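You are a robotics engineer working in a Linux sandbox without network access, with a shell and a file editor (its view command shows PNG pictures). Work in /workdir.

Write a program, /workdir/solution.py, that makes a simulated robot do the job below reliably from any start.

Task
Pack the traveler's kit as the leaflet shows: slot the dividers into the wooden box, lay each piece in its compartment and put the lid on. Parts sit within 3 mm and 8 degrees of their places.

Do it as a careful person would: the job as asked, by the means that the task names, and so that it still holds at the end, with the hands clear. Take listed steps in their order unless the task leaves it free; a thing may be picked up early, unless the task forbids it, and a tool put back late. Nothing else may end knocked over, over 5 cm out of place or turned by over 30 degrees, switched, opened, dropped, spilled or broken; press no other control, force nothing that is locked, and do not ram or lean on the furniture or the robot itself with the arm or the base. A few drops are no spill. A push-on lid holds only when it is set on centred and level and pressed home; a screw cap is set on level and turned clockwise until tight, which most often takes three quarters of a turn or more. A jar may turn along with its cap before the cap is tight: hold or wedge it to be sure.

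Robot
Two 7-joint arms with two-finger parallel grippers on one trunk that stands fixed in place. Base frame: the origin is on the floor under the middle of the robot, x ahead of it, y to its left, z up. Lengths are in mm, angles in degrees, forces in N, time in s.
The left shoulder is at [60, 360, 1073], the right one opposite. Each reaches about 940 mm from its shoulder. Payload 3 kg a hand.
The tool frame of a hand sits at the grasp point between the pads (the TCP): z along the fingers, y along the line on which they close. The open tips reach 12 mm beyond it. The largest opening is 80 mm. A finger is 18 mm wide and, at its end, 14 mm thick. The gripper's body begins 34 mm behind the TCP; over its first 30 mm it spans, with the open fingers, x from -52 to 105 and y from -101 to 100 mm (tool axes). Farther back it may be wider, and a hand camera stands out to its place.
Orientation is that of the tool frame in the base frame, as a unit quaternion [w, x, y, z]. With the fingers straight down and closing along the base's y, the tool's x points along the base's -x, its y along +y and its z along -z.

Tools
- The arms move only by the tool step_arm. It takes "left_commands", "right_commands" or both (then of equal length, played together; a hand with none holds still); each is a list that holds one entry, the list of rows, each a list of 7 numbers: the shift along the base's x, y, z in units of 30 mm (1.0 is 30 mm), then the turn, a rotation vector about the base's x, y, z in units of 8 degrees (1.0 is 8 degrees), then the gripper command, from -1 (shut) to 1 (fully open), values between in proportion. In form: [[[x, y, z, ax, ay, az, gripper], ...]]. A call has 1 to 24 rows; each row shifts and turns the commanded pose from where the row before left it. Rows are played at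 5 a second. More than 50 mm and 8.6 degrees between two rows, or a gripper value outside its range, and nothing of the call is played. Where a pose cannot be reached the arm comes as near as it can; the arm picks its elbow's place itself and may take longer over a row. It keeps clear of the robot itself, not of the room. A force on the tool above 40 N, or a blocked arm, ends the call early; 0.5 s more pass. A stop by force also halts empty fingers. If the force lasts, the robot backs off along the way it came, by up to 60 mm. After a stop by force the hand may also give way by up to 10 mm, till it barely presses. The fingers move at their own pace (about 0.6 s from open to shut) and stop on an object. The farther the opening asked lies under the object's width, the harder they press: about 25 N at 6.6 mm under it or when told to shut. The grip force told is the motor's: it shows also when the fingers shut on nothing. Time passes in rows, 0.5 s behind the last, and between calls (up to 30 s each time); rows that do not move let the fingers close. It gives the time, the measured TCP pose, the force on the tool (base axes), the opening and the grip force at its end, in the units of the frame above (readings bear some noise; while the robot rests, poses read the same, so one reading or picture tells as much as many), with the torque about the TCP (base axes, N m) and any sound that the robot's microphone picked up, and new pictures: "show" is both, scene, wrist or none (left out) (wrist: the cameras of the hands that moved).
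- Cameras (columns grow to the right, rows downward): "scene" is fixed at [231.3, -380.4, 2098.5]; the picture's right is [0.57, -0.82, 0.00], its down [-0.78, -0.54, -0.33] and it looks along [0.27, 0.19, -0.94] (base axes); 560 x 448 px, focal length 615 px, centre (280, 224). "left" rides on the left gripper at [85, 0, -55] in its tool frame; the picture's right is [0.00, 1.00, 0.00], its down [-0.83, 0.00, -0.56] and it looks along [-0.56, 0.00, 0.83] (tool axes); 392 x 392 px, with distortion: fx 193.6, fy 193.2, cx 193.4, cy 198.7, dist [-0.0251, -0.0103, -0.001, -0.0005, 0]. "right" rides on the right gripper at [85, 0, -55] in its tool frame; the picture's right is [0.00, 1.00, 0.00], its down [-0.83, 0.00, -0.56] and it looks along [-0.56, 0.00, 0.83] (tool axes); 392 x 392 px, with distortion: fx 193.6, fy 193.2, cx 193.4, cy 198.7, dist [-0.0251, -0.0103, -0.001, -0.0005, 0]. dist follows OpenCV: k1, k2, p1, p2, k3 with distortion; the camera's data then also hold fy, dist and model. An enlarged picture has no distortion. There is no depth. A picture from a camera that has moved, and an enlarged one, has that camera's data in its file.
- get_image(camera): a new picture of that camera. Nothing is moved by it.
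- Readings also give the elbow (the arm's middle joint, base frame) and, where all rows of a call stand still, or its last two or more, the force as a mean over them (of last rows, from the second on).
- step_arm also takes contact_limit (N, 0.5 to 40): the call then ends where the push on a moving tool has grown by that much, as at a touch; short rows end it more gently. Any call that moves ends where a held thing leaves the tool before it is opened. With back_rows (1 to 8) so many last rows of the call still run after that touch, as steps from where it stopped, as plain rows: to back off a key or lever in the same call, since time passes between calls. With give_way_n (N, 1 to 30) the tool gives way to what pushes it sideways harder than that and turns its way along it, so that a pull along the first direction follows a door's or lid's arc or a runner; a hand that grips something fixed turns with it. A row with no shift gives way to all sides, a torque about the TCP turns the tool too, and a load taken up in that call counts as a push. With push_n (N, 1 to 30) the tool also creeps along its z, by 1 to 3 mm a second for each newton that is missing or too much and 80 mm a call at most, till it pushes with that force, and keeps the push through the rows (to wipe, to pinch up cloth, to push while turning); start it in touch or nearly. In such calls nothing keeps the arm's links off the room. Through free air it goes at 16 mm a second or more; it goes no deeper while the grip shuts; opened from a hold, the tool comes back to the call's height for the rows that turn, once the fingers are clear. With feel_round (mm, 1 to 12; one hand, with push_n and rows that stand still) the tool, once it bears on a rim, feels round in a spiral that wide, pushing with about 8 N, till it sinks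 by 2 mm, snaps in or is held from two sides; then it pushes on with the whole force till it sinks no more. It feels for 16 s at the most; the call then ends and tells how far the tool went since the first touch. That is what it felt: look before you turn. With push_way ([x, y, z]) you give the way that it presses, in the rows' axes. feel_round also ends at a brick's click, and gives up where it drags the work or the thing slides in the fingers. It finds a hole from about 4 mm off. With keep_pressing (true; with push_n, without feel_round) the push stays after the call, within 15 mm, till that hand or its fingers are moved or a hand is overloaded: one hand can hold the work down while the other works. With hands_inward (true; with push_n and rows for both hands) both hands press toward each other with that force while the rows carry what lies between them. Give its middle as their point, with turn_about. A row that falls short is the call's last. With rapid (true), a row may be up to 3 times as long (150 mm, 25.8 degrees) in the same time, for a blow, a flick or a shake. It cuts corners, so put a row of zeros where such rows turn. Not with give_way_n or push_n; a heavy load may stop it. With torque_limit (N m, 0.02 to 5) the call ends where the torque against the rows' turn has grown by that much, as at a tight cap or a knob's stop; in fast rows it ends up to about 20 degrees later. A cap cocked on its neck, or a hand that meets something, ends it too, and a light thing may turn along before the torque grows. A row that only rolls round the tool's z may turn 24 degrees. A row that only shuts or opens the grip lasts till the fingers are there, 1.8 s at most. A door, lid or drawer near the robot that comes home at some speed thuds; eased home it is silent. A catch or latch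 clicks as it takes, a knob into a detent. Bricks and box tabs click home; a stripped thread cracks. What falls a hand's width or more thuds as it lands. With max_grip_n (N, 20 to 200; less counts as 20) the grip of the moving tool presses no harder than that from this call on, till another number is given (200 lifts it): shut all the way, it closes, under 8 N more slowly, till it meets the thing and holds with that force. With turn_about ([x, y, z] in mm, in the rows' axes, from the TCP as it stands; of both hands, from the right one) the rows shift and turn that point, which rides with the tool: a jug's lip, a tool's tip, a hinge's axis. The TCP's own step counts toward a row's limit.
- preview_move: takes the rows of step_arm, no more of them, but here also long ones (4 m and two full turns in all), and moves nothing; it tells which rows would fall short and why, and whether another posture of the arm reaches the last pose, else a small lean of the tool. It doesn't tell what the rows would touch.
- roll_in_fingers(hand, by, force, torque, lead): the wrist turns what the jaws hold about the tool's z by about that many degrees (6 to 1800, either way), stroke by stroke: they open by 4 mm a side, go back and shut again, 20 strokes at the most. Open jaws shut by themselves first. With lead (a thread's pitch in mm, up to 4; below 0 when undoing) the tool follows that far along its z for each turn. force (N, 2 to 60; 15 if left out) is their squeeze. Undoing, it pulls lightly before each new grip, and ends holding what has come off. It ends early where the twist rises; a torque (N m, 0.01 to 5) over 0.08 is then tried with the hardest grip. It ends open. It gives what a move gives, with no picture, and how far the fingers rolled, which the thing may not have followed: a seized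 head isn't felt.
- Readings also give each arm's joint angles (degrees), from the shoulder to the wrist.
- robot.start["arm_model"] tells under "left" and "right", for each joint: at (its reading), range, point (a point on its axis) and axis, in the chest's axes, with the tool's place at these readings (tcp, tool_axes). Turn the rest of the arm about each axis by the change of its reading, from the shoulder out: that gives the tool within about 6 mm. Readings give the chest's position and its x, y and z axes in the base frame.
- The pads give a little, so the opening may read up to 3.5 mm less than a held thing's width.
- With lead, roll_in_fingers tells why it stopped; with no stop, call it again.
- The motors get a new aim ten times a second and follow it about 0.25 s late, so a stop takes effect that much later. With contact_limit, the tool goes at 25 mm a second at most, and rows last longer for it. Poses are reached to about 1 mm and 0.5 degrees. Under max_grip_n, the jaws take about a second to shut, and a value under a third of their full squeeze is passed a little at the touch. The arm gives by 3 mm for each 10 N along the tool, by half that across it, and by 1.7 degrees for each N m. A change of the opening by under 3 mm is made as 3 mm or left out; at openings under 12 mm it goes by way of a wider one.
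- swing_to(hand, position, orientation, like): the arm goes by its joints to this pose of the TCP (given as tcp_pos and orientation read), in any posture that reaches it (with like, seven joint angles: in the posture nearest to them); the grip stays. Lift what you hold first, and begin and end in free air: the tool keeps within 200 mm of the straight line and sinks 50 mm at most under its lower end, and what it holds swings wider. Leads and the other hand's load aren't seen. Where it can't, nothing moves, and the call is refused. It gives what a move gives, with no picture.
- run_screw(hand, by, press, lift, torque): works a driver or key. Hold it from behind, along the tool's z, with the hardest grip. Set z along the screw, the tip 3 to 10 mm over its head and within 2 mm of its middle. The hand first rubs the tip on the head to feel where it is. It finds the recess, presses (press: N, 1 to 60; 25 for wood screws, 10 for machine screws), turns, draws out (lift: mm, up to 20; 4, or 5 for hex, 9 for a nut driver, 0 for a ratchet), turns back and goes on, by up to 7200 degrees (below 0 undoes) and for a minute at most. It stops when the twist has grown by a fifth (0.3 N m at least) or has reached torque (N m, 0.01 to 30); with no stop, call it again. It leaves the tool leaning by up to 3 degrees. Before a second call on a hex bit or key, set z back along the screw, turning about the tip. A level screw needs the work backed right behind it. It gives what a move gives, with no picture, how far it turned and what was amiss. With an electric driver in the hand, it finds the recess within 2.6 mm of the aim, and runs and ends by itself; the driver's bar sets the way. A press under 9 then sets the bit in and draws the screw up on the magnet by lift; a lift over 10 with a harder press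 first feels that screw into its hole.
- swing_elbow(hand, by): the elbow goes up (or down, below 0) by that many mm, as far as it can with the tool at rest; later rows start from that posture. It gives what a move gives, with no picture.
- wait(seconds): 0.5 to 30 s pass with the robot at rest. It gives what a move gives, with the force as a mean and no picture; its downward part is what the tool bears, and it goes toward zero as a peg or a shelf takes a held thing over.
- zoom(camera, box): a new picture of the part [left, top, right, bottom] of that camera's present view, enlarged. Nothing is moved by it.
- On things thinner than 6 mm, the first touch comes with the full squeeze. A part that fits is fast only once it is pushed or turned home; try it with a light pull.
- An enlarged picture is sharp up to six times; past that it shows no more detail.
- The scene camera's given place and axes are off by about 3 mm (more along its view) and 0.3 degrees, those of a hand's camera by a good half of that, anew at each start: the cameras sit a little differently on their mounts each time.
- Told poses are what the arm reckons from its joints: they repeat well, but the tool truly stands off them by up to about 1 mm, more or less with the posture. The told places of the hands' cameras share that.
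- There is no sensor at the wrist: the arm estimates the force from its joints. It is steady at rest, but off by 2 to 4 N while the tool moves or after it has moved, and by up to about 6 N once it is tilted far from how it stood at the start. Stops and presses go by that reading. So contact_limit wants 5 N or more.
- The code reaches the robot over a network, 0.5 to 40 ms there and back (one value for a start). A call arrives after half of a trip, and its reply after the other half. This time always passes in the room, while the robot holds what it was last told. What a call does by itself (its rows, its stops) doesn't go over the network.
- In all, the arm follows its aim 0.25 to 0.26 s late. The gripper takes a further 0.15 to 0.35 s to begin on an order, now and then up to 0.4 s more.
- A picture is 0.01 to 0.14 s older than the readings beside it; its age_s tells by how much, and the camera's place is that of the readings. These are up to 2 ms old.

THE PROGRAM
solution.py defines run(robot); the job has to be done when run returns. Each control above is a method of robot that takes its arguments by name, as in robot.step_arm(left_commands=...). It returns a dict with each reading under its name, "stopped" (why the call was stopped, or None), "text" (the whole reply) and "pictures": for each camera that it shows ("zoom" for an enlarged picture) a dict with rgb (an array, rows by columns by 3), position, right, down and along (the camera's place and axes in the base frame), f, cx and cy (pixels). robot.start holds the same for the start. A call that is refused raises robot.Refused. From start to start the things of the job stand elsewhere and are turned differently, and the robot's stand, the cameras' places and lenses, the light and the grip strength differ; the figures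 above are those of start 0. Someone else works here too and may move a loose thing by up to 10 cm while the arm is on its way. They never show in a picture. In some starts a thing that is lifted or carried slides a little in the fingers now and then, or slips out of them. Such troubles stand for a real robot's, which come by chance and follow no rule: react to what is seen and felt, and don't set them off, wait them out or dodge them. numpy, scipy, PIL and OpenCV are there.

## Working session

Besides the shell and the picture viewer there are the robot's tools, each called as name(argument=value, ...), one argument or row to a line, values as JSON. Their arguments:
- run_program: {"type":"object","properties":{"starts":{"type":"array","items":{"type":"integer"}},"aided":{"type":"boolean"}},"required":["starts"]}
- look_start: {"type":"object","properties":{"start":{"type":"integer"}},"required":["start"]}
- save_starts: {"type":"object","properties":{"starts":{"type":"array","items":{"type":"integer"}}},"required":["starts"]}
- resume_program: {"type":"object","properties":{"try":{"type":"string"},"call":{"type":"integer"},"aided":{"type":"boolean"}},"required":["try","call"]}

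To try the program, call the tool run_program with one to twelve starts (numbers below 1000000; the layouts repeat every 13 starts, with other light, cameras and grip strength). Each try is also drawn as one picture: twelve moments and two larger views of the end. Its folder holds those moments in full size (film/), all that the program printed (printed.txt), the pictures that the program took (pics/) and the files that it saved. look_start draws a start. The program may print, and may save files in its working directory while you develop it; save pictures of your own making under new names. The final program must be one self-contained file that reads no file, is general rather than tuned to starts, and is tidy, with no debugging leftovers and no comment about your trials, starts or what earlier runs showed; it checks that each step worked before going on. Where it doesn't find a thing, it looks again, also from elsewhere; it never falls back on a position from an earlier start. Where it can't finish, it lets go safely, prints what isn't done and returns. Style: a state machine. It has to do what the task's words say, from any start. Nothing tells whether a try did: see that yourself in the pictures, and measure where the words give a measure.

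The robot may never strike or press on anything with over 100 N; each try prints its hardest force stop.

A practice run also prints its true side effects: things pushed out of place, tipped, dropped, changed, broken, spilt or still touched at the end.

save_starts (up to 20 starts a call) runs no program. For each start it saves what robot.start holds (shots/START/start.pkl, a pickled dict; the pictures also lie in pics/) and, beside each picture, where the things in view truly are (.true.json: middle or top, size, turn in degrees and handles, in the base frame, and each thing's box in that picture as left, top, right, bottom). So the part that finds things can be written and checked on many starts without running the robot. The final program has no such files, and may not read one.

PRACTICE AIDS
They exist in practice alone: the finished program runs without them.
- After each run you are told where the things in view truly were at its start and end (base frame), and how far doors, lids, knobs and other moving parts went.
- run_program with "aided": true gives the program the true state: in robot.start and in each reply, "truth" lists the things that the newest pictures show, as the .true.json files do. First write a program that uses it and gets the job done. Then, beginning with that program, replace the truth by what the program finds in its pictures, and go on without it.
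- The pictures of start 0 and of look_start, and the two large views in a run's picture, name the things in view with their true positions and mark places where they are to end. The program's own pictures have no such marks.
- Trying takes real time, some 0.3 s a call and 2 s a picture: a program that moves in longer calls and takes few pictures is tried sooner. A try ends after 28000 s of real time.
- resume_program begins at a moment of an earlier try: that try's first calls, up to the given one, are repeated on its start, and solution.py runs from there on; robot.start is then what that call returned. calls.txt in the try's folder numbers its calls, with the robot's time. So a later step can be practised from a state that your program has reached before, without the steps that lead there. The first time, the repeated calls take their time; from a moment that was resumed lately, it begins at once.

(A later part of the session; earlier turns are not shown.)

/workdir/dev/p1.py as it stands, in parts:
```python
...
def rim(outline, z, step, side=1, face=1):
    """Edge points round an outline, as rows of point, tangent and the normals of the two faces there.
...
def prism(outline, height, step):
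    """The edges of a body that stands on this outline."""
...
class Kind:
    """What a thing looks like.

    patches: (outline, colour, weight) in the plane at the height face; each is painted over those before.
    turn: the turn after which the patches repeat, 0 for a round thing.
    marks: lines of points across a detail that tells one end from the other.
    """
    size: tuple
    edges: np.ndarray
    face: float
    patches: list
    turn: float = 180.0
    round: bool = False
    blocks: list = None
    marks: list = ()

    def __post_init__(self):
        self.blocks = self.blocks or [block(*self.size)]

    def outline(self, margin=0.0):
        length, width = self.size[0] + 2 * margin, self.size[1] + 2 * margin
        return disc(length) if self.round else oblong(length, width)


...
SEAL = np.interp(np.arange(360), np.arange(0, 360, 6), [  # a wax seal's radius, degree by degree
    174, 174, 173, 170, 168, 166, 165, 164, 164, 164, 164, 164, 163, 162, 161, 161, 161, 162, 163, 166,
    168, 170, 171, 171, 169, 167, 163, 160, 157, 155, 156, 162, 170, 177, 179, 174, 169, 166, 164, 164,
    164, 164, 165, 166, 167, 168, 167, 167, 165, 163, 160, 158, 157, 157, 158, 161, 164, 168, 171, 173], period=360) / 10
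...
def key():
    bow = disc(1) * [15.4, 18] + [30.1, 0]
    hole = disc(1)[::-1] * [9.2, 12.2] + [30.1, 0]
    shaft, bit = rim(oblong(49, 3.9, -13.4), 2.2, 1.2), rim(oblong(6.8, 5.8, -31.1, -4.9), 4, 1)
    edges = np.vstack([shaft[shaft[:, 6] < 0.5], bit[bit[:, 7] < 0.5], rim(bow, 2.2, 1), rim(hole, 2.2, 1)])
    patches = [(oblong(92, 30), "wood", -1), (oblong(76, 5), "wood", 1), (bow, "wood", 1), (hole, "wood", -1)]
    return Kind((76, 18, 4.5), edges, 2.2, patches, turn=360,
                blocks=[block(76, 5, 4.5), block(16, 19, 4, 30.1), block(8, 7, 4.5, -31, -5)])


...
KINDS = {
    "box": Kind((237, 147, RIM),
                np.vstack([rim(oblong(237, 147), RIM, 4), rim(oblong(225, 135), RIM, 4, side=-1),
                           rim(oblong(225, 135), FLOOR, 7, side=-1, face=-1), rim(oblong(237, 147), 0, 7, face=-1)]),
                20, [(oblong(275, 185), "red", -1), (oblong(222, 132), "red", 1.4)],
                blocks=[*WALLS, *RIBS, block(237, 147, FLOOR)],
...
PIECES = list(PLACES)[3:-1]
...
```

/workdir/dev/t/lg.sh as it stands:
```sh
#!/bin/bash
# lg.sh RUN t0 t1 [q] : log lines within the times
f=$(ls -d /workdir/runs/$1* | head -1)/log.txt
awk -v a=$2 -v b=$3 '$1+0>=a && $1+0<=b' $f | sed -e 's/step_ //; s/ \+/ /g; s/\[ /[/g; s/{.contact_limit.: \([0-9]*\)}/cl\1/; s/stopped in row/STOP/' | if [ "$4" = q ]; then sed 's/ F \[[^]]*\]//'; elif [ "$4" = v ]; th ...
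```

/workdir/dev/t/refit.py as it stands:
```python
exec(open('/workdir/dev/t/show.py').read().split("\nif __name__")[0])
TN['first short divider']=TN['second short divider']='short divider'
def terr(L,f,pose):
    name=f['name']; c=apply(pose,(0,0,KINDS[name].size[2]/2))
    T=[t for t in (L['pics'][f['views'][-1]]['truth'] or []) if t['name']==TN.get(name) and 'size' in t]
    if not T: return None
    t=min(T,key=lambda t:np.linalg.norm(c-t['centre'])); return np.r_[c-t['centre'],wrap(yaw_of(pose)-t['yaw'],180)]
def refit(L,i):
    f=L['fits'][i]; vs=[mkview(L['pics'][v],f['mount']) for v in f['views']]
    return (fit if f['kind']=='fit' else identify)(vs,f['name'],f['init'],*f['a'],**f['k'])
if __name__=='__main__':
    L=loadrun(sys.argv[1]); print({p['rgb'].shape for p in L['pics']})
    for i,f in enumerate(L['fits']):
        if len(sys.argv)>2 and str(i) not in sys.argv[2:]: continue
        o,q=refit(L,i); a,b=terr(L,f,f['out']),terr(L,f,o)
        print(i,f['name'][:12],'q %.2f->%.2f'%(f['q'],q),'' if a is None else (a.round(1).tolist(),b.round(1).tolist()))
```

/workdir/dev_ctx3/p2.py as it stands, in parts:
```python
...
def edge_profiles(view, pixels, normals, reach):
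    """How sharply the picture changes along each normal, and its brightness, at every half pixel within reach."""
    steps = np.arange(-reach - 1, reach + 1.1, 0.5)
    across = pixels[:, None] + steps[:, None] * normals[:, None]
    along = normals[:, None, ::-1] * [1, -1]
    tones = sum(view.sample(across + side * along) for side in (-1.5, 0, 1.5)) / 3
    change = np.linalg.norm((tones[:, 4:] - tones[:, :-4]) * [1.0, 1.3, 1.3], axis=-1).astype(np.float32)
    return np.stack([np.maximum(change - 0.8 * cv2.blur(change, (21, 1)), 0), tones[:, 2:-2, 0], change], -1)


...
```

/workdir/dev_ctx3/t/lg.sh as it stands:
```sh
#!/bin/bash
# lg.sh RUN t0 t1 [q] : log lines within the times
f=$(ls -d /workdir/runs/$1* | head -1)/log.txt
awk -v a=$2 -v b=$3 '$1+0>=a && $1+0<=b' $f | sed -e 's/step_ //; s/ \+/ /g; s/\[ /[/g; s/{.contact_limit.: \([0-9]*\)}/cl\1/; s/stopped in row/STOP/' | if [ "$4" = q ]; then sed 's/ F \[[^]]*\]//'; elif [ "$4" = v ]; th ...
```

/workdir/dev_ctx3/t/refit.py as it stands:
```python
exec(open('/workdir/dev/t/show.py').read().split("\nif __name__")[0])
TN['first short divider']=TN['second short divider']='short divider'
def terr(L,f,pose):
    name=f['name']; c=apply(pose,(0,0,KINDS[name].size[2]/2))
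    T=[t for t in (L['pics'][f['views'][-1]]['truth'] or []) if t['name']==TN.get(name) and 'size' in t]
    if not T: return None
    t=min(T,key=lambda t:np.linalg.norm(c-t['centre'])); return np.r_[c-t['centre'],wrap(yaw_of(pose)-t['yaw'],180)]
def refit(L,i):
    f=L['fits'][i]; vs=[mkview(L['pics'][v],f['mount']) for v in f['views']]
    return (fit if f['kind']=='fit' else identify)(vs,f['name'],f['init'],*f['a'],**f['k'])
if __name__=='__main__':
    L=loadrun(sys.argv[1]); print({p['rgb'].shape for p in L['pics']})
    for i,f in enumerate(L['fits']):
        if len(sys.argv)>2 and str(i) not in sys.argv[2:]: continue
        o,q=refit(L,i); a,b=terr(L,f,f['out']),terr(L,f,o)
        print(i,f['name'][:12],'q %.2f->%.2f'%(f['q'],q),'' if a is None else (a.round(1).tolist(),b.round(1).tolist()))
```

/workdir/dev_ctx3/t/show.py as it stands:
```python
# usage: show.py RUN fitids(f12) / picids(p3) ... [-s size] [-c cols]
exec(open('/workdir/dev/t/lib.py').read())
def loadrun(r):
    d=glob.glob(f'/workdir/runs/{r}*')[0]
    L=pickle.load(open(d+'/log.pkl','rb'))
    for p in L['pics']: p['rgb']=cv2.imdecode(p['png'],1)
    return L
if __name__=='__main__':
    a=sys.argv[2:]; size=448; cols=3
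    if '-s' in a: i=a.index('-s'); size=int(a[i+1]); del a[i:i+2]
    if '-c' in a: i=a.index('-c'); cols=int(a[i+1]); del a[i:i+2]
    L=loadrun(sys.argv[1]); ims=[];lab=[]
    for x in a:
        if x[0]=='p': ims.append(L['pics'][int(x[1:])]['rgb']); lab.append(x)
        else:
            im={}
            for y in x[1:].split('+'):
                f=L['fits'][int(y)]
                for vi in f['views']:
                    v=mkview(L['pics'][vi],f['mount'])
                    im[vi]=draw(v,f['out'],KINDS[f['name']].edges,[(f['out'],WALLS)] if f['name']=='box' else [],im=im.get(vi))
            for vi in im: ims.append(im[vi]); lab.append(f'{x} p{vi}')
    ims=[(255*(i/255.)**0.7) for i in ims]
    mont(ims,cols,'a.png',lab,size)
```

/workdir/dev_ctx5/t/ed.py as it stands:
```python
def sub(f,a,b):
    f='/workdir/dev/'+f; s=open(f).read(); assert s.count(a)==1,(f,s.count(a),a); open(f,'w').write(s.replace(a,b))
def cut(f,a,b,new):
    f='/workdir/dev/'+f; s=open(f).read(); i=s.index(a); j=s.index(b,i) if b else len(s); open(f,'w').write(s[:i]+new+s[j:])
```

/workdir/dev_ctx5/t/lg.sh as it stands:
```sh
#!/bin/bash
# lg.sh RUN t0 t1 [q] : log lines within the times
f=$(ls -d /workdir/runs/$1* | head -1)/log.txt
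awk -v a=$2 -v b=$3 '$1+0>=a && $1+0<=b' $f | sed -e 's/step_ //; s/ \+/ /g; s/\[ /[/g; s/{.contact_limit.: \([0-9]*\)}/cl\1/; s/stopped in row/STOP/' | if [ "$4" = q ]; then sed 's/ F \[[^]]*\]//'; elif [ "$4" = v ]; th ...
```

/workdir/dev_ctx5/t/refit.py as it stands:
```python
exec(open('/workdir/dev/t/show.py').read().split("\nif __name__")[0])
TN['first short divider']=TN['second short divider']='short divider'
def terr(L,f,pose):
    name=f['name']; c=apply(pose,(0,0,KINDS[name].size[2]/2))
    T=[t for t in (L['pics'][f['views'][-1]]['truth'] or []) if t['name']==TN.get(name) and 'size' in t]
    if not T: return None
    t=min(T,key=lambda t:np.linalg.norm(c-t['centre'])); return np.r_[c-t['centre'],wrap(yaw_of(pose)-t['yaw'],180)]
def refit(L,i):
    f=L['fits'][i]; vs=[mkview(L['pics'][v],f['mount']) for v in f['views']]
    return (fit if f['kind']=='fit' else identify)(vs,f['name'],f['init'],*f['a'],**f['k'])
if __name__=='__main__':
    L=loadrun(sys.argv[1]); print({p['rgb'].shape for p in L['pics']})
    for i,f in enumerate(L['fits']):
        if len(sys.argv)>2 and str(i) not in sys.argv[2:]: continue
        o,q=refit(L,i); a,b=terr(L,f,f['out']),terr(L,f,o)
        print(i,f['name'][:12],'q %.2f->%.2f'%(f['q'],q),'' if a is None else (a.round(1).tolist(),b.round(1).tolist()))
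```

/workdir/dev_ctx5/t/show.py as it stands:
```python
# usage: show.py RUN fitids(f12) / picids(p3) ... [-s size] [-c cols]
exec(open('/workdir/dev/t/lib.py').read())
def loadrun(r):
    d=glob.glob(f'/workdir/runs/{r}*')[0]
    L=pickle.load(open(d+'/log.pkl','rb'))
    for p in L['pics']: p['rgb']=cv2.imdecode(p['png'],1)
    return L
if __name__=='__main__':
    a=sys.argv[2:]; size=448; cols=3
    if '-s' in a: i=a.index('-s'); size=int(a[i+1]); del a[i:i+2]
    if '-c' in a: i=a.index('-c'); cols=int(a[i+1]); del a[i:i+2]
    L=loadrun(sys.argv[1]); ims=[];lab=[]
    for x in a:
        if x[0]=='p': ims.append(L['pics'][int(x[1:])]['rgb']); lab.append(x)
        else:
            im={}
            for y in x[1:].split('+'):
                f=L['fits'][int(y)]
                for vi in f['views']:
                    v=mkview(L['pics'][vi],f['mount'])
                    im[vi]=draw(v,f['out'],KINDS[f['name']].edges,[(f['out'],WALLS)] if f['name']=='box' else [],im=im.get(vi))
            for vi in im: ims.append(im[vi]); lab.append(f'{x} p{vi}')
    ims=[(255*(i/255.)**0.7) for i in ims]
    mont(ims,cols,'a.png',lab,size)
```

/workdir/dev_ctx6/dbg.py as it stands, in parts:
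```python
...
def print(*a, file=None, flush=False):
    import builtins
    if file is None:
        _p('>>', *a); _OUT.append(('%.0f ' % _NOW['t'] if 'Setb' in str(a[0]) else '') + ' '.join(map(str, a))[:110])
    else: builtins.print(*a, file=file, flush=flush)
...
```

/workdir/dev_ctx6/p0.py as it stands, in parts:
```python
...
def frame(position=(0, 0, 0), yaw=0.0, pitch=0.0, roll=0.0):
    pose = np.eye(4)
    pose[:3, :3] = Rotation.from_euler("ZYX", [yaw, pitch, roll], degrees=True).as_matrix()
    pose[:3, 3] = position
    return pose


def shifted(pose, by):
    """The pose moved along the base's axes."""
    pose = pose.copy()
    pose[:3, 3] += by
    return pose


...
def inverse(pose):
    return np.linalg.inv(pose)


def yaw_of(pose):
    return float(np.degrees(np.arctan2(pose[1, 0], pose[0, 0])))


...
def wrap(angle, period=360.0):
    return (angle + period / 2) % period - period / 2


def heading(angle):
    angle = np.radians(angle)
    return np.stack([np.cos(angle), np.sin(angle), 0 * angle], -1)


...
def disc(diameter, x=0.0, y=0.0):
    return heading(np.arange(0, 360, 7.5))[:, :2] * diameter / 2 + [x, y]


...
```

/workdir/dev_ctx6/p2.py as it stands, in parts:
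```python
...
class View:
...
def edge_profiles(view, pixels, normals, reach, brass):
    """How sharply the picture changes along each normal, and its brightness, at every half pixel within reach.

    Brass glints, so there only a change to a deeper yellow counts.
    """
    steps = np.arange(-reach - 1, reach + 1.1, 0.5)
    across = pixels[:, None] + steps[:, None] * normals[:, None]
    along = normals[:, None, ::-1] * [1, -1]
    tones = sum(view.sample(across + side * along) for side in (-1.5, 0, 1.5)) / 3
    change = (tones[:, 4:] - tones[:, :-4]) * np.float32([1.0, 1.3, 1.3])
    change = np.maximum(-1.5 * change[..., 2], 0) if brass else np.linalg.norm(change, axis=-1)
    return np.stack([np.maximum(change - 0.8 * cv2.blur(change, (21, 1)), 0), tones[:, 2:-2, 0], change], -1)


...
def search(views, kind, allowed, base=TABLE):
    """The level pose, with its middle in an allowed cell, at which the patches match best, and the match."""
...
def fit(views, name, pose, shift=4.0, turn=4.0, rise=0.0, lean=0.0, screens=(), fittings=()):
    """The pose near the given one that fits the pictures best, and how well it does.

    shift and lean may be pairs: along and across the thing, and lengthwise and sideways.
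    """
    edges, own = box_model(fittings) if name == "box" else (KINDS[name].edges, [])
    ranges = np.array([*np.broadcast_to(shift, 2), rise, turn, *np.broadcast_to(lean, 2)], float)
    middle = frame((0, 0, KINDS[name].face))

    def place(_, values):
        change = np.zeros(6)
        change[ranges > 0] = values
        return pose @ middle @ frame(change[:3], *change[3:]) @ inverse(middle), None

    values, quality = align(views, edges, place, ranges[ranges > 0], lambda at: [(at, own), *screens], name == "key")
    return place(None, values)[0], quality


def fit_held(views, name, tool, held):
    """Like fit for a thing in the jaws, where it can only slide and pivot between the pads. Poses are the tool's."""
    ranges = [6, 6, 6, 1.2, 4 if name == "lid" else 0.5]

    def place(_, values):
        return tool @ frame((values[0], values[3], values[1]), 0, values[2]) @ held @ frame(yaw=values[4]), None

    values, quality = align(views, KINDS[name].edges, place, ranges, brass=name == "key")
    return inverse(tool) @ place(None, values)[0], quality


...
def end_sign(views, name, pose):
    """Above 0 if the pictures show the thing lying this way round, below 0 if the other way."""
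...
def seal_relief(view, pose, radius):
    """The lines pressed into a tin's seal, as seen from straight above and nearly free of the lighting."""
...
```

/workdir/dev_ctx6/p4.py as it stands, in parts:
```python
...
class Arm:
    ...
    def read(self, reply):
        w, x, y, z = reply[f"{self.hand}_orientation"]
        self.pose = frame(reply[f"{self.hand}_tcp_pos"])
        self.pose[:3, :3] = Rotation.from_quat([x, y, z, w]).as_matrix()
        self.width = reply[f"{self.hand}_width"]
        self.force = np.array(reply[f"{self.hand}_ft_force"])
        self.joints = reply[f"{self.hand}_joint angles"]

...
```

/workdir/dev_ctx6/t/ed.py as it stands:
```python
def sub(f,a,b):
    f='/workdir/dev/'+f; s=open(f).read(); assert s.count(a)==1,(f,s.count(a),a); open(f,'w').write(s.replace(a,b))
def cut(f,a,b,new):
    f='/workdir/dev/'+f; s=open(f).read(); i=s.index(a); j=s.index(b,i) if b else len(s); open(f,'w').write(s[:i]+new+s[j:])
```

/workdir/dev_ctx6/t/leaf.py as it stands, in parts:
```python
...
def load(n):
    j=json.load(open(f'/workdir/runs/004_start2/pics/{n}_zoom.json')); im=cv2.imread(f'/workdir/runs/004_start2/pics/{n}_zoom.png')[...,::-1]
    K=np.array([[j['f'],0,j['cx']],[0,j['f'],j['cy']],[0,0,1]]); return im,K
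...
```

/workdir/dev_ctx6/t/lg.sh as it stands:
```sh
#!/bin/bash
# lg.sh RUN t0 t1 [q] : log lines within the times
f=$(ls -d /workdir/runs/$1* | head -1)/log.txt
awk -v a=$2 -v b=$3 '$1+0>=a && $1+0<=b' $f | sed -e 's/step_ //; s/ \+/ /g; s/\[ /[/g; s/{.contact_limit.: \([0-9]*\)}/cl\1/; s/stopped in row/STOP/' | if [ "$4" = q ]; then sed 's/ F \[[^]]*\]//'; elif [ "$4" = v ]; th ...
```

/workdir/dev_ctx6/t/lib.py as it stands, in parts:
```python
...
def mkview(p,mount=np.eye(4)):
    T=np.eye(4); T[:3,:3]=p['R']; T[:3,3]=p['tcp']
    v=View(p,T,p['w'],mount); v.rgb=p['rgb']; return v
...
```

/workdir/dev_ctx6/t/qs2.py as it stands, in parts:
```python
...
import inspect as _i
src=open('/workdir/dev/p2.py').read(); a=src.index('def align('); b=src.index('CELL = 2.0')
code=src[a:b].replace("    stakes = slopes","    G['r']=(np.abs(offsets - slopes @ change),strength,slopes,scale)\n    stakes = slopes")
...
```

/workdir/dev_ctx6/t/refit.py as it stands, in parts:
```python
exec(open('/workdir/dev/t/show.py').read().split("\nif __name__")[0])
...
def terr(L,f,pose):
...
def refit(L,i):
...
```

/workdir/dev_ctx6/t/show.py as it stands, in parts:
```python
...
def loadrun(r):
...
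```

```bash
cd /workdir && grep -E "manila" runs/028_start47/log.txt | grep -v STATE | cut -c1-160; W=170 dev/t/lg.sh 028_start47 535 672 | grep -v -E "fit[0-9]+ (lid|divider rest|key rest|box)|swing" | cut -c1-170 | awk '!/#/ || NR<22' 
```

```text
  33.9   fit11 manila tags v[0, 1, 2] q0.91 [ 929.1 -340.9  740. ] 133.2/0.0 moved [-4.2 -3.   0. ] -1.8 err [-0.9 -2.9  0.4] 0.2 tilt 0
 475.6   sign manila tags 0.207
 475.6   ident92 manila tags v[84] q0.98 [ 929.  -340.9  740. ] 132.9/0.0 moved [0.1 0.1 0. ] -0.3 err [-1.  -2.9  0.4] -0.1 tilt 0
 481.0   fit93 manila tags v[85] q0.99 [ 931.8 -339.6  740. ] 132.9/0.0 moved [-0.9 -3.   0. ] 0.1 err [ 1.8 -1.6  0.4] -0.1 tilt 0
 501.4   sign manila tags -0.125
 501.4   ident94 manila tags v[86] q0.70 [ 842.2 -340.3  740. ] -10.2/0.0 moved [-6.4  0.5  0. ] -179.1 err [-4.8 -0.3  0.4] 179.8 tilt 0
 515.0   fit95 manila tags v[87] q0.94 [ 847.  -341.6  740. ] -10.2/0.0 moved [ 4.9 -0.5  0. ] -0.0 err [-0.  -1.6  0.4] 179.8 tilt 0
 519.5   held96 manila tags v[88] q1.00 [ 846.7 -342.1  739.5] -10.2/0.2 moved [-0.2 -0.6 -0.5] -0.1 err [-0.3 -2.1 -1.2] 179.8 tilt 0
 526.1   held97 manila tags v[89] q0.98 [ 737.9 -213.2  806.8] -83.9/0.1 moved [1.3 0.4 0.1] 0.0 err [-0.1 -1.2 -0.9] -179.9 tilt 0
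 540.7   fit101 manila tags v[93] q0.97 [ 737.9 -214.   744.6] -83.8/0.0 moved [1.4 0.8 0. ] 0.4 err [-0.1 -2.  -0.1] -179.8 tilt 0
 540.7   off manila tags [1.4 0.8 0. ] 0.4 lean 0.0
 535.7 #426 r n2 [738.0, -212.5, 879.3] yaw 96.2 lean 0.0 w 80.0 F [0.9, -0.7, 0.0] 
 537.6 #427 r n7 [759.9, -207.6, 879.7] yaw 54.1 lean 0.2 w 80.0 F [0.1, -0.8, 0.4] 
 539.6 #428 r n7 [782.1, -202.6, 879.7] yaw 12.2 lean 0.2 w 80.0 F [-0.2, 0.4, -0.9] 
 540.7 fit101 manila tags v[93] q0.97 [737.9 -214. 744.6] -83.8/0.0 moved [1.4 0.8 0. ] 0.4 err [-0.1 -2. -0.1] -179.8 tilt 0
 540.7 off manila tags [1.4 0.8 0. ] 0.4 lean 0.0
 540.7 STATE choose manila tags
 542.6 #433 r n5 [809.7, -351.5, 880.6] yaw -6.2 lean 0.3 w 80.0 F [0.2, 0.4, -0.5] 
 543.7 #434 r n3 [825.3, -421.6, 880.0] yaw -6.2 lean 0.3 w 80.0 F [0.2, 0.1, -0.7] 
 543.7 ident102 red tape v[94] q0.98 [853.9 -444.9 740. ] 0.0/0.0 moved [-0.2 1.6 0. ] 0.0 err [-1.1 -0.9 0.5] -23.0 tilt 0
 543.7 STATE plan_packing red tape
 543.7 STATE plan_clearing red tape
 543.7 STATE fetch red tape
 545.3 #436 r n2 [853.1, -444.6, 879.8] yaw -0.1 lean 5.8 w 45.0 F [1.1, -0.7, 0.8] 
 546.4 #437 r n2 [853.2, -444.8, 829.1] yaw -0.1 lean 5.8 w 45.0 F [-0.1, 0.1, -0.7] 
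 546.4 fit103 red tape v[95] q0.60 [853.6 -445.7 740. ] 0.0/0.0 moved [-0.3 -0.8 0. ] 0.0 err [-1.4 -1.7 0.5] -23.0 tilt 0
 547.9 #439 r n4 [852.7, -445.4, 773.0] yaw -0.1 lean 5.8 w 45.0 F [0.9, 0.2, -0.1] 
 549.6 #440 r n6 [853.1, -445.4, 755.5] yaw -0.1 lean 5.8 w 45.0 F [1.1, 0.5, 0.5] cl10 
 551.3 #441 r n1 [853.1, -445.4, 755.5] yaw -0.1 lean 5.8 w 32.9 F [1.0, 0.5, 0.5] 
 552.6 #442 r n4 [853.0, -445.7, 770.6] yaw -0.1 lean 5.8 w 32.9 F [0.5, -0.8, -0.5] 
 552.6 STATE stage red tape
 553.8 #443 r n3 [852.8, -445.8, 828.3] yaw -0.1 lean 5.8 w 32.9 F [2.0, -2.0, -1.3] 
 555.7 SETBACK the held thing slipped out of the fingers
 555.7 >> Setback: the held thing slipped out of the fingers.
 555.7 STATE recover red tape
 561.4 STATE survey red tape
 576.3 fit107 red tape v[96, 97, 98] q0.73 [832.3 -439.1 755.7] 0.5/0.1 moved [-7.8 0.5 0. ] -0.0 err [-8.7 -0.1 16.2] -13.5 tilt 0
 576.3 STATE choose red tape
 580.5 ident109 red tape v[99] q0.26 [831.6 -437. 755.7] 0.5/0.1 moved [-0.7 2.1 0. ] -0.0 err [-9.4 2. 16.2] -13.5 tilt 0
 580.5 SETBACK the red tape is not where it was
 580.5 >> Setback: the red tape is not where it was.
 580.5 STATE recover red tape
 582.1 STATE survey red tape
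 596.8 fit113 red tape v[100, 101, 102] q0.72 [832.1 -439.8 755.7] 0.5/0.1 moved [-0.1 -0.7 0. ] -0.0 err [-8.9 -0.8 16.2] -13.5 tilt 0
 596.8 STATE choose red tape
 601.0 ident115 red tape v[103] q0.27 [831.8 -439.8 755.7] 0.5/0.1 moved [-0.3 0. 0. ] -0.0 err [-9.2 -0.8 16.2] -13.5 tilt 0
 601.0 SETBACK the red tape is not where it was
 601.0 >> Setback: the red tape is not where it was.
 601.0 STATE recover red tape
 602.6 STATE survey red tape
 615.8 fit119 red tape v[104, 105, 106] q0.73 [832.2 -438.4 755.7] 0.5/0.1 moved [0.1 1.4 -0. ] -0.0 err [-8.8 0.6 16.2] -13.5 tilt 0
 615.8 STATE choose red tape
 620.2 ident121 red tape v[107] q0.25 [829.9 -439.8 755.7] 0.5/0.1 moved [-2.3 -1.4 -0. ] -0.0 err [-11.1 -0.8 16.2] -13.5 tilt 0
 620.2 SETBACK the red tape is not where it was
 620.2 >> Setback: the red tape is not where it was.
 620.2 STATE recover red tape
 621.7 STATE survey red tape
 638.2 fit125 red tape v[108, 109, 110] q0.72 [832.8 -439.4 755.7] 0.5/0.1 moved [0.6 -1. 0. ] -0.0 err [-8.2 -0.4 16.2] -13.5 tilt 0
 638.2 STATE choose red tape
 642.4 ident127 red tape v[111] q0.27 [831.6 -440.2 755.7] 0.5/0.1 moved [-1.2 -0.8 -0. ] -0.0 err [-9.4 -1.1 16.2] -13.5 tilt 0
 642.4 SETBACK the red tape is not where it was
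 642.4 >> Setback: the red tape is not where it was.
 642.4 STATE recover red tape
 643.9 STATE survey red tape
 658.6 fit131 red tape v[112, 113, 114] q0.77 [833.2 -440.8 755.7] 0.5/0.1 moved [0.3 -1.4 -0. ] -0.0 err [-7.8 -1.8 16.2] -13.5 tilt 0
 658.6 STATE choose red tape
 663.0 ident133 red tape v[115] q0.29 [831.6 -439.9 755.7] 0.5/0.1 moved [-1.5 0.9 0. ] -0.0 err [-9.4 -0.9 16.2] -13.5 tilt 0
 663.0 STATE plan_packing red tape
 663.0 STATE fetch red tape
 665.2 fit134 red tape v[116] q0.25 [826.4 -438.7 755.7] 0.5/0.1 moved [-5.2 1.2 0. ] -0.0 err [-14.6 0.3 16.2] -13.5 tilt 0
 669.8 SETBACK the fingers found no red tape
 669.8 >> Setback: the fingers found no red tape.
 669.8 STATE recover red tape
```

```bash
cd /workdir && W=170 dev/t/lg.sh 028_start47 481 502 | cut -c1-150; python3 dev/t/show.py 028_start47 f92 f93 f94 f95 f96 f101 -s 400 -c 3
```

```text
 481.0 #381 r n4 [921.3, -340.1, 831.0] yaw -11.3 lean 30.1 w 66.0 F [0.9, 1.0, -2.2] 
 481.0 fit93 manila tags v[85] q0.99 [931.8 -339.6 740. ] 132.9/0.0 moved [-0.9 -3. 0. ] 0.1 err [1.8 -1.6 0.4] -0.1 tilt 0
 482.5 #383 r n4 [924.3, -337.7, 779.6] yaw -11.3 lean 30.1 w 66.0 F [1.4, -0.7, -1.0] 
 484.2 #384 r n6 [924.0, -338.5, 761.1] yaw -11.3 lean 30.1 w 66.0 F [0.3, -0.8, 0.1] cl10 
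 485.9 #385 r n1 [924.3, -337.6, 761.6] yaw -11.1 lean 30.2 w 34.2 F [0.5, -0.4, -1.2] 
 487.3 #386 r n4 [924.4, -337.6, 776.3] yaw -10.9 lean 30.0 w 34.2 F [-0.2, -1.1, -1.2] 
 487.3 STATE stage manila tags
 488.4 #387 r n3 [924.4, -338.3, 830.5] yaw -10.9 lean 30.0 w 34.2 F [0.0, -0.3, -2.7] 
 490.3 #388 r n6 [810.2, -337.7, 831.4] yaw -10.9 lean 18.0 w 34.2 F [1.8, 0.4, -1.3] 
 491.0 #389 r n1 [810.3, -338.2, 830.8] yaw -10.9 lean 17.9 w 34.2 F [1.6, 0.3, -1.9] 
 491.9 #390 r n2 [832.2, -338.1, 831.4] yaw -10.9 lean 18.0 w 34.2 F [1.4, 0.1, -1.6] 
 493.1 #391 r n3 [833.0, -338.2, 785.4] yaw -11.0 lean 18.0 w 34.2 F [-0.9, -0.6, -2.9] 
 494.9 #392 r n5 [833.4, -338.3, 772.4] yaw -11.0 lean 18.0 w 34.2 F [-0.2, 0.0, 1.4] cl6 STOP 5 (right hand): the force on the tool changed by as muc
 495.6 #393 r n1 [833.0, -338.0, 771.7] yaw -11.0 lean 18.3 w 34.2 F [-0.1, -0.6, 3.0] cl6 
 497.2 #394 r n3 [832.7, -339.0, 769.8] yaw -11.0 lean 18.1 w 66.2 F [0.9, -0.1, 0.3] 
 497.2 STATE choose manila tags
 498.5 #395 r n4 [832.6, -338.5, 880.0] yaw -11.1 lean 18.2 w 66.2 F [0.5, 0.2, -2.8] 
 499.3 #396 r n1 [809.7, -338.4, 879.5] yaw -11.0 lean 18.1 w 66.2 F [1.2, -0.2, -2.7] 
 500.6 #397 r n4 [809.4, -338.2, 880.4] yaw 1.7 lean 0.1 w 66.2 F [0.8, -1.7, -0.9] 
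 501.4 #398 r n1 [829.2, -338.3, 879.8] yaw 1.5 lean 0.1 w 66.2 F [0.1, -0.3, 1.3] 
 501.4 sign manila tags -0.125
 501.4 ident94 manila tags v[86] q0.70 [842.2 -340.3 740. ] -10.2/0.0 moved [-6.4 0.5 0. ] -179.1 err [-4.8 -0.3 0.4] 179.8 tilt 0
 501.4 STATE plan_packing manila tags
 501.4 STATE fetch manila tags
```

View /workdir/view/a.png

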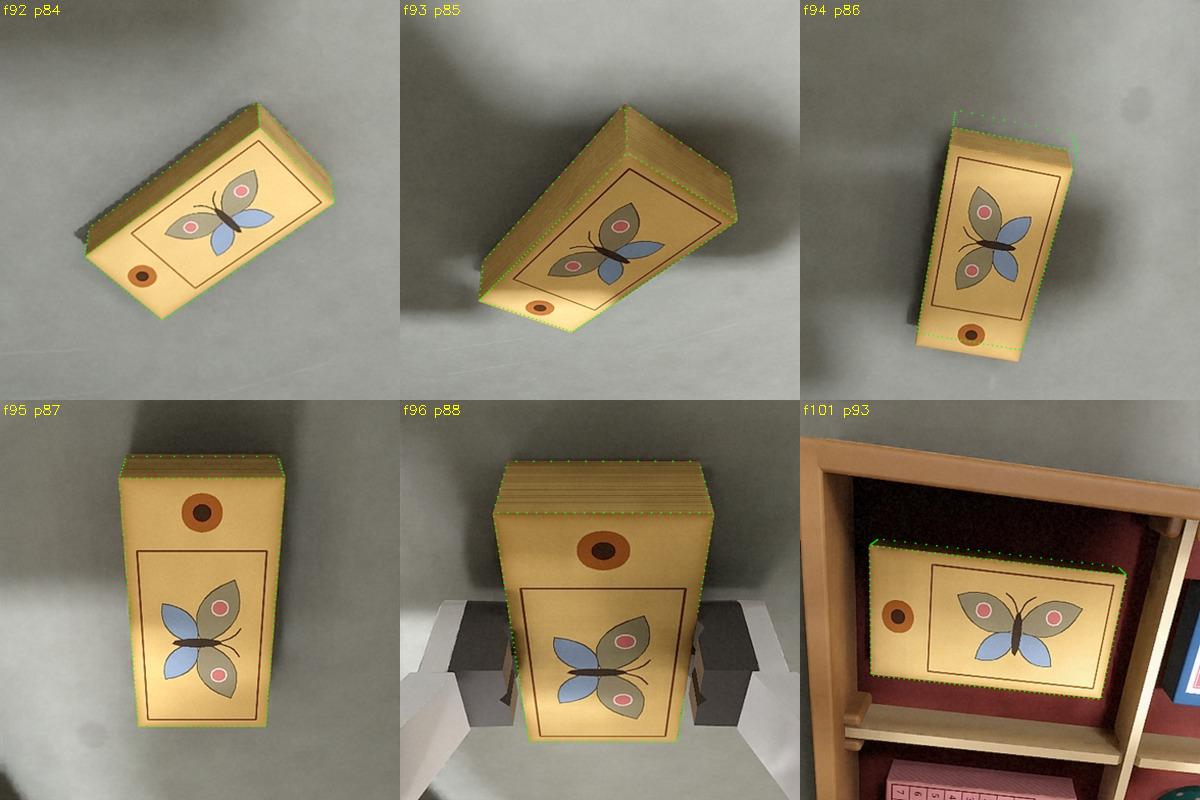

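```bash
cd /workdir && cat > dev/t/reg.py <<'E'
# reg.py TAG 'name-regex' [runglob] : refits recorded single-view fits from their own and from jittered starts; stores errors
exec(open('/workdir/dev/t/refit.py').read().split("\nif __name__")[0])
import re, os
from multiprocessing import Pool
if os.environ.get('PATCH'): exec(open(os.environ['PATCH']).read())
def one(d):
    try: L=pickle.load(open(d+'/log.pkl','rb'))
    except Exception: return []
    be=[terr(L,f,f['out']) for f in L['fits'] if f['name']=='box' and f['q']>.7 and len(f['views'])==1]
    be=[e for e in be if e is not None]
    if not be: return []
    b=np.median(be,axis=0)*[1,1,0,0]; out=[]; rng=np.random.default_rng(0)
    for i,f in enumerate(L['fits']):
        if not re.search(sys.argv[2],f['name']+' '+f['kind']) or len(f['views'])!=1 or f['kind']=='rummage': continue
        p=L['pics'][f['views'][0]]; e0=terr(L,f,f['init'])
        if e0 is None or np.linalg.norm((e0-b)[:2])>7 or abs(e0[2])>(6 if f['kind']=='held' else 2): continue
        p['rgb']=cv2.imdecode(p['png'],1); v=mkview(p,f['mount'])
        for j in range(2):
            if f['kind']=='held':
                o,q=fit_held([v],f['name'],f['tool'],shifted(f['held'],j*rng.uniform(-2.5,2.5,3)*[1,0,1])); o=f['tool']@o
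            else:
                init=f['init']
                if j:
                    init=shifted(init,-(e0-b)[:3]*[1,1,0]); s=np.broadcast_to(f['a'][0] if f['a'] else 4,2)
                    init=init@frame((*(rng.uniform(-.7,.7,2)*s),0))
                o,q=(fit if f['kind']=='fit' else identify)([v],f['name'],init,*f['a'],**f['k'])
            e=terr(L,f,o)-b
            T=[t for t in p['truth'] if t['name']==TN[f['name']] and 'size' in t][0]
            kind=f['kind'] if f['kind']=='held' else ('high' if p['tcp'][2]>860 else 'hover')+('-in' if T['centre'][2]>751 and f['name'] in PIECES[:-1] or T['centre'][2]>758 else '')
            sg=end_sign([v],f['name'],o)*np.sign(np.cos(np.radians(yaw_of(o)-T['yaw']))) if f['name'] in ('stamp box','pink tickets','manila tags','long divider') else np.nan
            out.append((d[14:],i,j,f['name'],kind,*(p['R'].T@e[:3]),e[3],q,sg,wrap(yaw_of(o)-T['yaw']),p['age_s']))
    return out
if __name__=='__main__':
    ds=sorted(sum([glob.glob('/workdir/runs/'+g) for g in (sys.argv[3:] or ['02[0-9]*','0[3-9][0-9]*'])],[]))
    R=sum(Pool(2).map(one,ds),[]); pickle.dump(R,open(f'/tmp/reg_{sys.argv[1]}.pkl','wb'))
    for k in sorted({r[3:5] for r in R}):
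        S=[r for r in R if r[3:5]==k]; a=np.array([r[5:] for r in S]); m=np.median(a,0)
        dev=np.linalg.norm(a[:,:2]-m[:2],axis=1); bad=[S[i] for i in np.flatnonzero(dev>2.5)]
        print('%-12s %-8s n%3d'%(k[0][:12],k[1],len(a)),'med',m[:3].round(1),'mad %.2f'%np.median(dev),'q %.2f/%.2f'%(m[4],np.percentile(a[:,4],2)),'sign %.2f/%.2f'%(m[5],a[:,5].min()) if np.isfinite(m[5]) else '','bad',len(bad),' '.join(f'{r[0][1:3]}_{r[0][9:]}:{r[1]}' for r in bad[:4]))
E
time OMP_NUM_THREADS=1 python3 dev/t/reg.py base 'tin|tape|stamp|pink|manila|key'
```

```text
bee tin      held     n148 med [-0.9  0.1 -0.7] mad 0.79 q 0.72/0.60  bad 23 20_2:46 20_2:47 20_2:47 20_5:47
bee tin      high     n168 med [-0.6 -0.  -0. ] mad 0.66 q 0.87/0.75  bad 2 22_16:57 22_16:57
bee tin      high-in  n176 med [-0.4  0.2 -0.3] mad 0.60 q 0.82/0.73  bad 0 
bee tin      hover    n128 med [-1.2  0.1  0. ] mad 0.68 q 0.81/0.61  bad 4 20_0:43 20_0:43 23_24:43 23_24:43
key          held     n152 med [-1.2  0.8 -0.9] mad 0.68 q 0.84/0.65  bad 10 20_11:100 20_11:100 23_22:98 23_22:98
key          high     n 66 med [ 0.6  1.  -0.3] mad 0.52 q 0.90/0.85  bad 0 
key          high-in  n 92 med [0.4 0.7 0.1] mad 0.64 q 0.84/0.57  bad 8 20_11:103 20_11:103 23_22:102 23_22:102
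key          hover    n 66 med [-1.1  0.9 -0.3] mad 0.64 q 0.87/0.74  bad 6 23_22:97 23_22:97 26_35:97 26_35:97
key          hover-in n 14 med [-1.3  0.2  0. ] mad 0.40 q 0.73/0.70  bad 0 
manila tags  held     n138 med [-0.6 -0.   0.5] mad 0.55 q 0.98/0.73 sign 0.20/0.06 bad 1 23_21:88
manila tags  high     n112 med [-0.1  0.1 -0.3] mad 0.55 q 1.00/0.82 sign 0.19/0.14 bad 0 
manila tags  high-in  n144 med [-0.3 -0.2 -0.3] mad 0.40 q 0.95/0.58 sign 0.17/-0.02 bad 0 
manila tags  hover    n100 med [-0.5  0.1 -0.3] mad 0.58 q 0.99/0.52 sign 0.20/0.14 bad 2 23_24:127 23_24:127
pink tickets held     n138 med [ 0.  -0.1 -0.2] mad 0.58 q 0.93/0.86 sign 0.36/0.18 bad 0 
pink tickets high     n 72 med [-0.   0.1  0. ] mad 0.51 q 0.94/0.83 sign 0.27/0.16 bad 0 
pink tickets high-in  n136 med [-0.  -0.   0.1] mad 0.47 q 1.00/0.92 sign 0.29/0.14 bad 0 
pink tickets hover    n 72 med [-0.3  0.1 -0. ] mad 0.51 q 1.00/0.70 sign 0.35/0.13 bad 2 23_17:76 23_17:76
red tape     held     n130 med [-3.8  0.1  2.5] mad 0.52 q 0.88/0.84  bad 0 
red tape     high     n102 med [-0.2 -0.2 -0.5] mad 0.53 q 0.98/0.87  bad 0 
red tape     high-in  n126 med [-0.1  0.  -0.5] mad 0.40 q 0.98/0.86  bad 0 
red tape     hover    n 86 med [-0.1  0.  -0.5] mad 0.57 q 0.98/0.68  bad 0 
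red tape     hover-in n  2 med [ 0.9 -0.1 -0.5] mad 0.00 q 0.71/0.71  bad 0 
stamp box    held     n136 med [-2.3 -0.1  1.3] mad 0.53 q 0.90/0.49 sign 0.16/-0.28 bad 0 
stamp box    high     n104 med [0.  0.1 0.2] mad 0.50 q 1.00/0.43 sign 0.19/0.13 bad 2 27_31:72 27_31:72
stamp box    high-in  n136 med [-0.2 -0.1  0.1] mad 0.46 q 0.97/0.82 sign 0.19/0.16 bad 0 
stamp box    hover    n 98 med [-0.3 -0.1  0.1] mad 0.60 q 1.00/0.80 sign 0.18/0.15 bad 0 
teal tape    held     n136 med [-3.4 -0.   2.3] mad 0.57 q 0.88/0.83  bad 2 23_24:108 23_24:108
teal tape    high     n 96 med [-0.   0.1 -0.5] mad 0.55 q 0.98/0.91  bad 0 
teal tape    high-in  n 72 med [-0.2 -0.  -0.5] mad 0.43 q 1.00/0.87  bad 0 
teal tape    hover    n 94 med [-0.4  0.  -0.5] mad 0.62 q 0.99/0.68  bad 0 
tree tin     held     n140 med [-1.5  0.  -0.5] mad 0.68 q 0.71/0.60  bad 0 
tree tin     high     n 88 med [-0.5 -0.3 -0. ] mad 0.59 q 0.86/0.73  bad 0 
tree tin     high-in  n154 med [-0.2  0.1 -0.4] mad 0.51 q 0.93/0.77  bad 0 
tree tin     hover    n 88 med [-0.8  0.1 -0. ] mad 0.68 q 0.69/0.41  bad 0 
real	1m31.033s
user	2m54.772s
sys	0m2.239s
```

```bash
cd /workdir && python3 - <<'E'
exec(open('/workdir/dev/t/ed.py').read())
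sub('p1.py','''    marks: lines of points across a detail that tells one end from the other.
''','''    marks: lines of points across a detail that tells one end from the other.
    golden: whether it glints, so that its edges are told by their yellow alone.
''')
sub('p1.py','''    marks: list = ()
''','''    marks: list = ()
    golden: bool = False
''')
sub('p1.py','patches, turn=360,\n','patches, turn=360, golden=True,\n')
sub('p2.py','name == "key")\n    return place(None, values)[0], quality','KINDS[name].golden)\n    return place(None, values)[0], quality')
sub('p2.py','brass=name == "key")','golden=KINDS[name].golden)')
import re
s=open('/workdir/dev/p2.py').read()
s=s.replace('''every half pixel within reach.

    Brass glints, so there only a change to a deeper yellow counts.
    """''','''every half pixel within reach."""''').replace('brass','golden')
open('/workdir/dev/p2.py','w').write(s)
E
for z in 13.7 14.3; do cat > /tmp/patch.py <<E
_seal = heading(np.arange(0, 360, 6))[:, :2] * SEAL[::6, None]
KINDS['bee tin'].edges = rim(_seal, $z, 0.8); KINDS['bee tin'].golden=True
KINDS['tree tin'].edges = np.vstack([prism(disc(39.7), 12.5, 1.5), rim(_seal, $z, 0.8)])
E
PATCH=/tmp/patch.py OMP_NUM_THREADS=1 python3 dev/t/reg.py g 'tin'; done
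```

```text
bee tin      held     n148 med [-2.5  0.2  0.1] mad 0.78 q 0.92/0.73  bad 11 20_11:44 20_11:44 20_2:47 20_5:48
bee tin      high     n168 med [-0.5 -0.1 -0. ] mad 0.66 q 0.90/0.63  bad 2 22_16:57 22_16:57
bee tin      high-in  n176 med [-0.4  0.2 -0.3] mad 0.57 q 0.98/0.67  bad 0 
bee tin      hover    n128 med [-1.   0.1  0. ] mad 0.67 q 0.83/0.61  bad 4 20_0:43 20_0:43 23_24:43 23_24:43
tree tin     held     n140 med [-1.5  0.  -0.5] mad 0.68 q 0.71/0.60  bad 0 
tree tin     high     n 88 med [-0.5 -0.3 -0. ] mad 0.59 q 0.86/0.73  bad 0 
tree tin     high-in  n154 med [-0.2  0.1 -0.4] mad 0.51 q 0.93/0.77  bad 0 
tree tin     hover    n 88 med [-0.8  0.1 -0. ] mad 0.68 q 0.69/0.41  bad 0 
bee tin      held     n148 med [-2.5  0.2  0.7] mad 0.80 q 0.92/0.75  bad 11 20_11:44 20_11:44 20_2:47 20_2:47
bee tin      high     n168 med [-0.3 -0.  -0. ] mad 0.62 q 0.81/0.53  bad 2 22_16:57 22_16:57
bee tin      high-in  n176 med [-0.2  0.2 -0.3] mad 0.55 q 0.94/0.49  bad 0 
bee tin      hover    n128 med [-0.6  0.1  0. ] mad 0.67 q 0.82/0.44  bad 4 20_0:43 20_0:43 23_24:43 23_24:43
tree tin     held     n140 med [-1.4  0.  -0. ] mad 0.65 q 0.70/0.61  bad 1 28_45:70
tree tin     high     n 88 med [-0.3 -0.2 -0. ] mad 0.57 q 0.84/0.68  bad 0 
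tree tin     high-in  n154 med [-0.1  0.1 -0.4] mad 0.49 q 0.89/0.69  bad 0 
tree tin     hover    n 88 med [-0.8  0.1 -0. ] mad 0.71 q 0.72/0.58  bad 0 
```

```bash
cd /workdir && for k in 0.985 1.015; do cat > /tmp/patch.py <<E
_seal = heading(np.arange(0, 360, 6))[:, :2] * SEAL[::6, None]*$k
KINDS['bee tin'].edges = rim(_seal, 14.1, 0.8); KINDS['bee tin'].golden=True
KINDS['tree tin'].edges = np.vstack([prism(disc(39.7), 12.5, 1.5), rim(_seal, 14.1, 0.8)])
E
PATCH=/tmp/patch.py OMP_NUM_THREADS=1 python3 dev/t/reg.py g 'tin'; done; python3 - <<'E'
import pickle,numpy as np
R=pickle.load(open('/tmp/reg_g.pkl','rb'))
H=[r for r in R if r[3:5]==('bee tin','held')]; m=np.median([r[5:8] for r in H],0)
for r in H:
    if abs(r[5]-m[0])>2.2: print(r[:3],np.round(r[5:10],1))
E
```

```text
bee tin      held     n148 med [-1.3  0.2 -0.4] mad 0.81 q 0.91/0.77  bad 11 20_11:44 20_11:44 20_2:47 20_2:47
bee tin      high     n168 med [-0.2  0.  -0. ] mad 0.60 q 0.98/0.70  bad 2 22_16:57 22_16:57
bee tin      high-in  n176 med [-0.1  0.2 -0.3] mad 0.57 q 0.84/0.62  bad 0 
bee tin      hover    n128 med [-0.4  0.1  0. ] mad 0.67 q 0.75/0.62  bad 7 20_0:43 20_0:43 20_10:49 23_24:43
tree tin     held     n140 med [-0.2  0.  -1. ] mad 0.59 q 0.68/0.61  bad 1 26_28:70
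tree tin     high     n 88 med [-0.5 -0.2 -0. ] mad 0.60 q 0.69/0.50  bad 0 
tree tin     high-in  n154 med [-0.2  0.  -0.4] mad 0.50 q 0.76/0.65  bad 0 
tree tin     hover    n 88 med [-0.9  0.1 -0. ] mad 0.74 q 0.56/0.44  bad 0 
bee tin      held     n148 med [-3.7  0.2  1.4] mad 0.77 q 0.92/0.75  bad 11 20_11:44 20_11:44 20_2:47 20_5:48
bee tin      high     n168 med [-0.6 -0.2 -0. ] mad 0.67 q 0.44/0.34  bad 2 22_16:57 22_16:57
bee tin      high-in  n176 med [-0.4  0.1 -0.3] mad 0.59 q 0.50/0.38  bad 2 26_40:135 26_40:135
bee tin      hover    n128 med [-0.8 -0.   0. ] mad 0.68 q 0.64/0.27  bad 4 20_0:43 20_0:43 23_24:43 23_24:43
tree tin     held     n140 med [-2.7  0.   0.8] mad 0.62 q 0.74/0.65  bad 0 
tree tin     high     n 88 med [-0.5 -0.2 -0. ] mad 0.62 q 0.66/0.58  bad 0 
tree tin     high-in  n154 med [-0.3 -0.  -0.4] mad 0.49 q 0.65/0.56  bad 0 
tree tin     hover    n 88 med [-0.8  0.1 -0. ] mad 0.73 q 0.79/0.67  bad 0 
('020_start11', 44, 0) [-7.   0.4  3.3  0.1  0.9]
('020_start11', 44, 1) [-7.2  0.4  3.4  0.1  0.9]
('020_start2', 47, 0) [-12.    0.2   5.1  -0.2   0.8]
('020_start5', 48, 0) [-6.2 -0.2  3.9  6.5  0.8]
('020_start5', 48, 1) [-6.3 -0.2  3.9  6.5  0.8]
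('020_start7', 44, 0) [-6.1 -0.4  2.2 -0.2  0.9]
('020_start7', 44, 1) [-6.1 -0.4  2.2 -0.2  0.9]
('023_start27', 63, 0) [-6.2  0.2  3.5 -0.3  0.8]
('023_start27', 63, 1) [-6.1  0.2  3.4 -0.3  0.8]
('026_start37', 44, 0) [-6.2  0.7  3.2  0.1  0.9]
('026_start37', 44, 1) [-5.9  0.7  3.1  0.1  0.9]
('027_start31', 43, 1) [-9.5  0.   3.7  0.8  0.8]
('028_start42', 46, 0) [-9.9 -0.1  4.1  0.4  0.8]
('028_start42', 46, 1) [-9.9 -0.1  4.1  0.4  0.8]
```

```bash
cd /workdir && cat > dev/t/heldturn3.py <<'E'
exec(open('/workdir/dev/t/refit.py').read().split("\nif __name__")[0])
def seal_slip(first, second, held):
    now = seal_relief(second, second.tool @ held, 15)
    best=(-1,)
    for turn in range(-12,13):
        m=cv2.matchTemplate(now, seal_relief(first, first.tool @ held @ frame(yaw=-turn), 9), cv2.TM_CCOEFF_NORMED)
        if m.max()>best[0]: best=(m.max(),turn,(np.array(np.unravel_index(m.argmax(),m.shape))-30)*.2)
    return best
for d in sorted(glob.glob('/workdir/runs/02[0-9]*')+glob.glob('/workdir/runs/0[3-9][0-9]*')):
    try: L=pickle.load(open(d+'/log.pkl','rb'))
    except Exception: continue
    H=[(i,f) for i,f in enumerate(L['fits']) if f['kind']=='held' and 'tin' in f['name']]; out=[]
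    for (i,a),(j,b) in zip(H,H[1:]):
        pa,pb=(L['pics'][f['views'][0]] for f in (a,b))
        if pa['tcp'][2]>800 or pb['tcp'][2]<800 or a['name']!=b['name'] or not pa['truth']: continue
        V=[]; T=[]
        for p in (pa,pb):
            p['rgb']=cv2.imdecode(p['png'],1); V.append(mkview(p,a['mount']))
            t=[t for t in p['truth'] if t['name']==TN[a['name']]][0]; T.append(inverse(V[-1].tool)@frame(t['centre'],t['yaw']))
        m,turn,s=seal_slip(*V,a['held']); dt=T[1][:3,3]-T[0][:3,3]; dy=yaw_of(inverse(T[0])@T[1]); s=a['held'][:3,:2]@s
        flag=abs(turn)>3 or np.linalg.norm(s)>1.5 or abs(dy)>3 or np.linalg.norm(dt)>2.5
        if flag: print(d[14:],a['name'][:4],'m%.2f turn %d/%.0f'%(m,turn,dy),'shift',s[:2].round(1),dt.round(1))
        else: out.append((m,turn,np.linalg.norm(s)))
    globals().setdefault('ALL',[]).extend(out)
A=np.array(ALL); print(len(A),A.min(0),A.max(0),A.mean(0))
E
OMP_NUM_THREADS=1 python3 dev/t/heldturn3.py
```

```text
020_start0 tree m0.15 turn 4/-0 shift [2.5 1.7] [-0.9 -0.8  0.1]
020_start5 bee  m0.52 turn -6/-7 shift [ 0.1 -0.1] [-0.4 -0.   0.2]
020_start6 tree m0.41 turn 0/-1 shift [ 1.4 -0.8] [-1.3  0.7 -0.5]
022_start14 tree m0.38 turn 0/-0 shift [-1.6  0.1] [-0.2  0.4 -0.2]
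023_start19 bee  m0.36 turn -8/-8 shift [-0.4 -0.1] [-0.4 -0.4  0.5]
023_start21 bee  m0.44 turn 6/6 shift [ 1.6 -0.7] [0.6 0.8 0.8]
023_start24 bee  m0.36 turn 0/0 shift [-0.1  1.6] [-1.1 -0.6 -1.1]
023_start27 bee  m0.21 turn -1/-0 shift [ 0. -2.] [-1.5 -1.9 -0.8]
023_start27 tree m0.28 turn 0/-0 shift [-1.3 -1.3] [-1.  -0.1  0. ]
026_start26 bee  m0.29 turn 0/1 shift [-1.6  0.7] [ 0.1 -0.8  0.4]
026_start26 tree m0.17 turn -5/-0 shift [ 0.6 -0.6] [-0.4  0.4  0.4]
026_start40 bee  m0.22 turn 6/5 shift [-0.1  0.7] [-0.   0.2 -0.2]
026_start46 bee  m0.40 turn 0/0 shift [0.6 1.4] [-0.4  0.4 -0.7]
028_start42 bee  m0.34 turn -8/-8 shift [1. 1.] [ 0.   1.3 -0.2]
028_start45 bee  m0.36 turn 12/12 shift [-0.1  1. ] [-0.6 -0.2  0.6]
58 [ 0.17214072 -1.          0.        ] [0.65701288 2.         1.45602198] [0.42106806 0.0862069  0.74174802]
```

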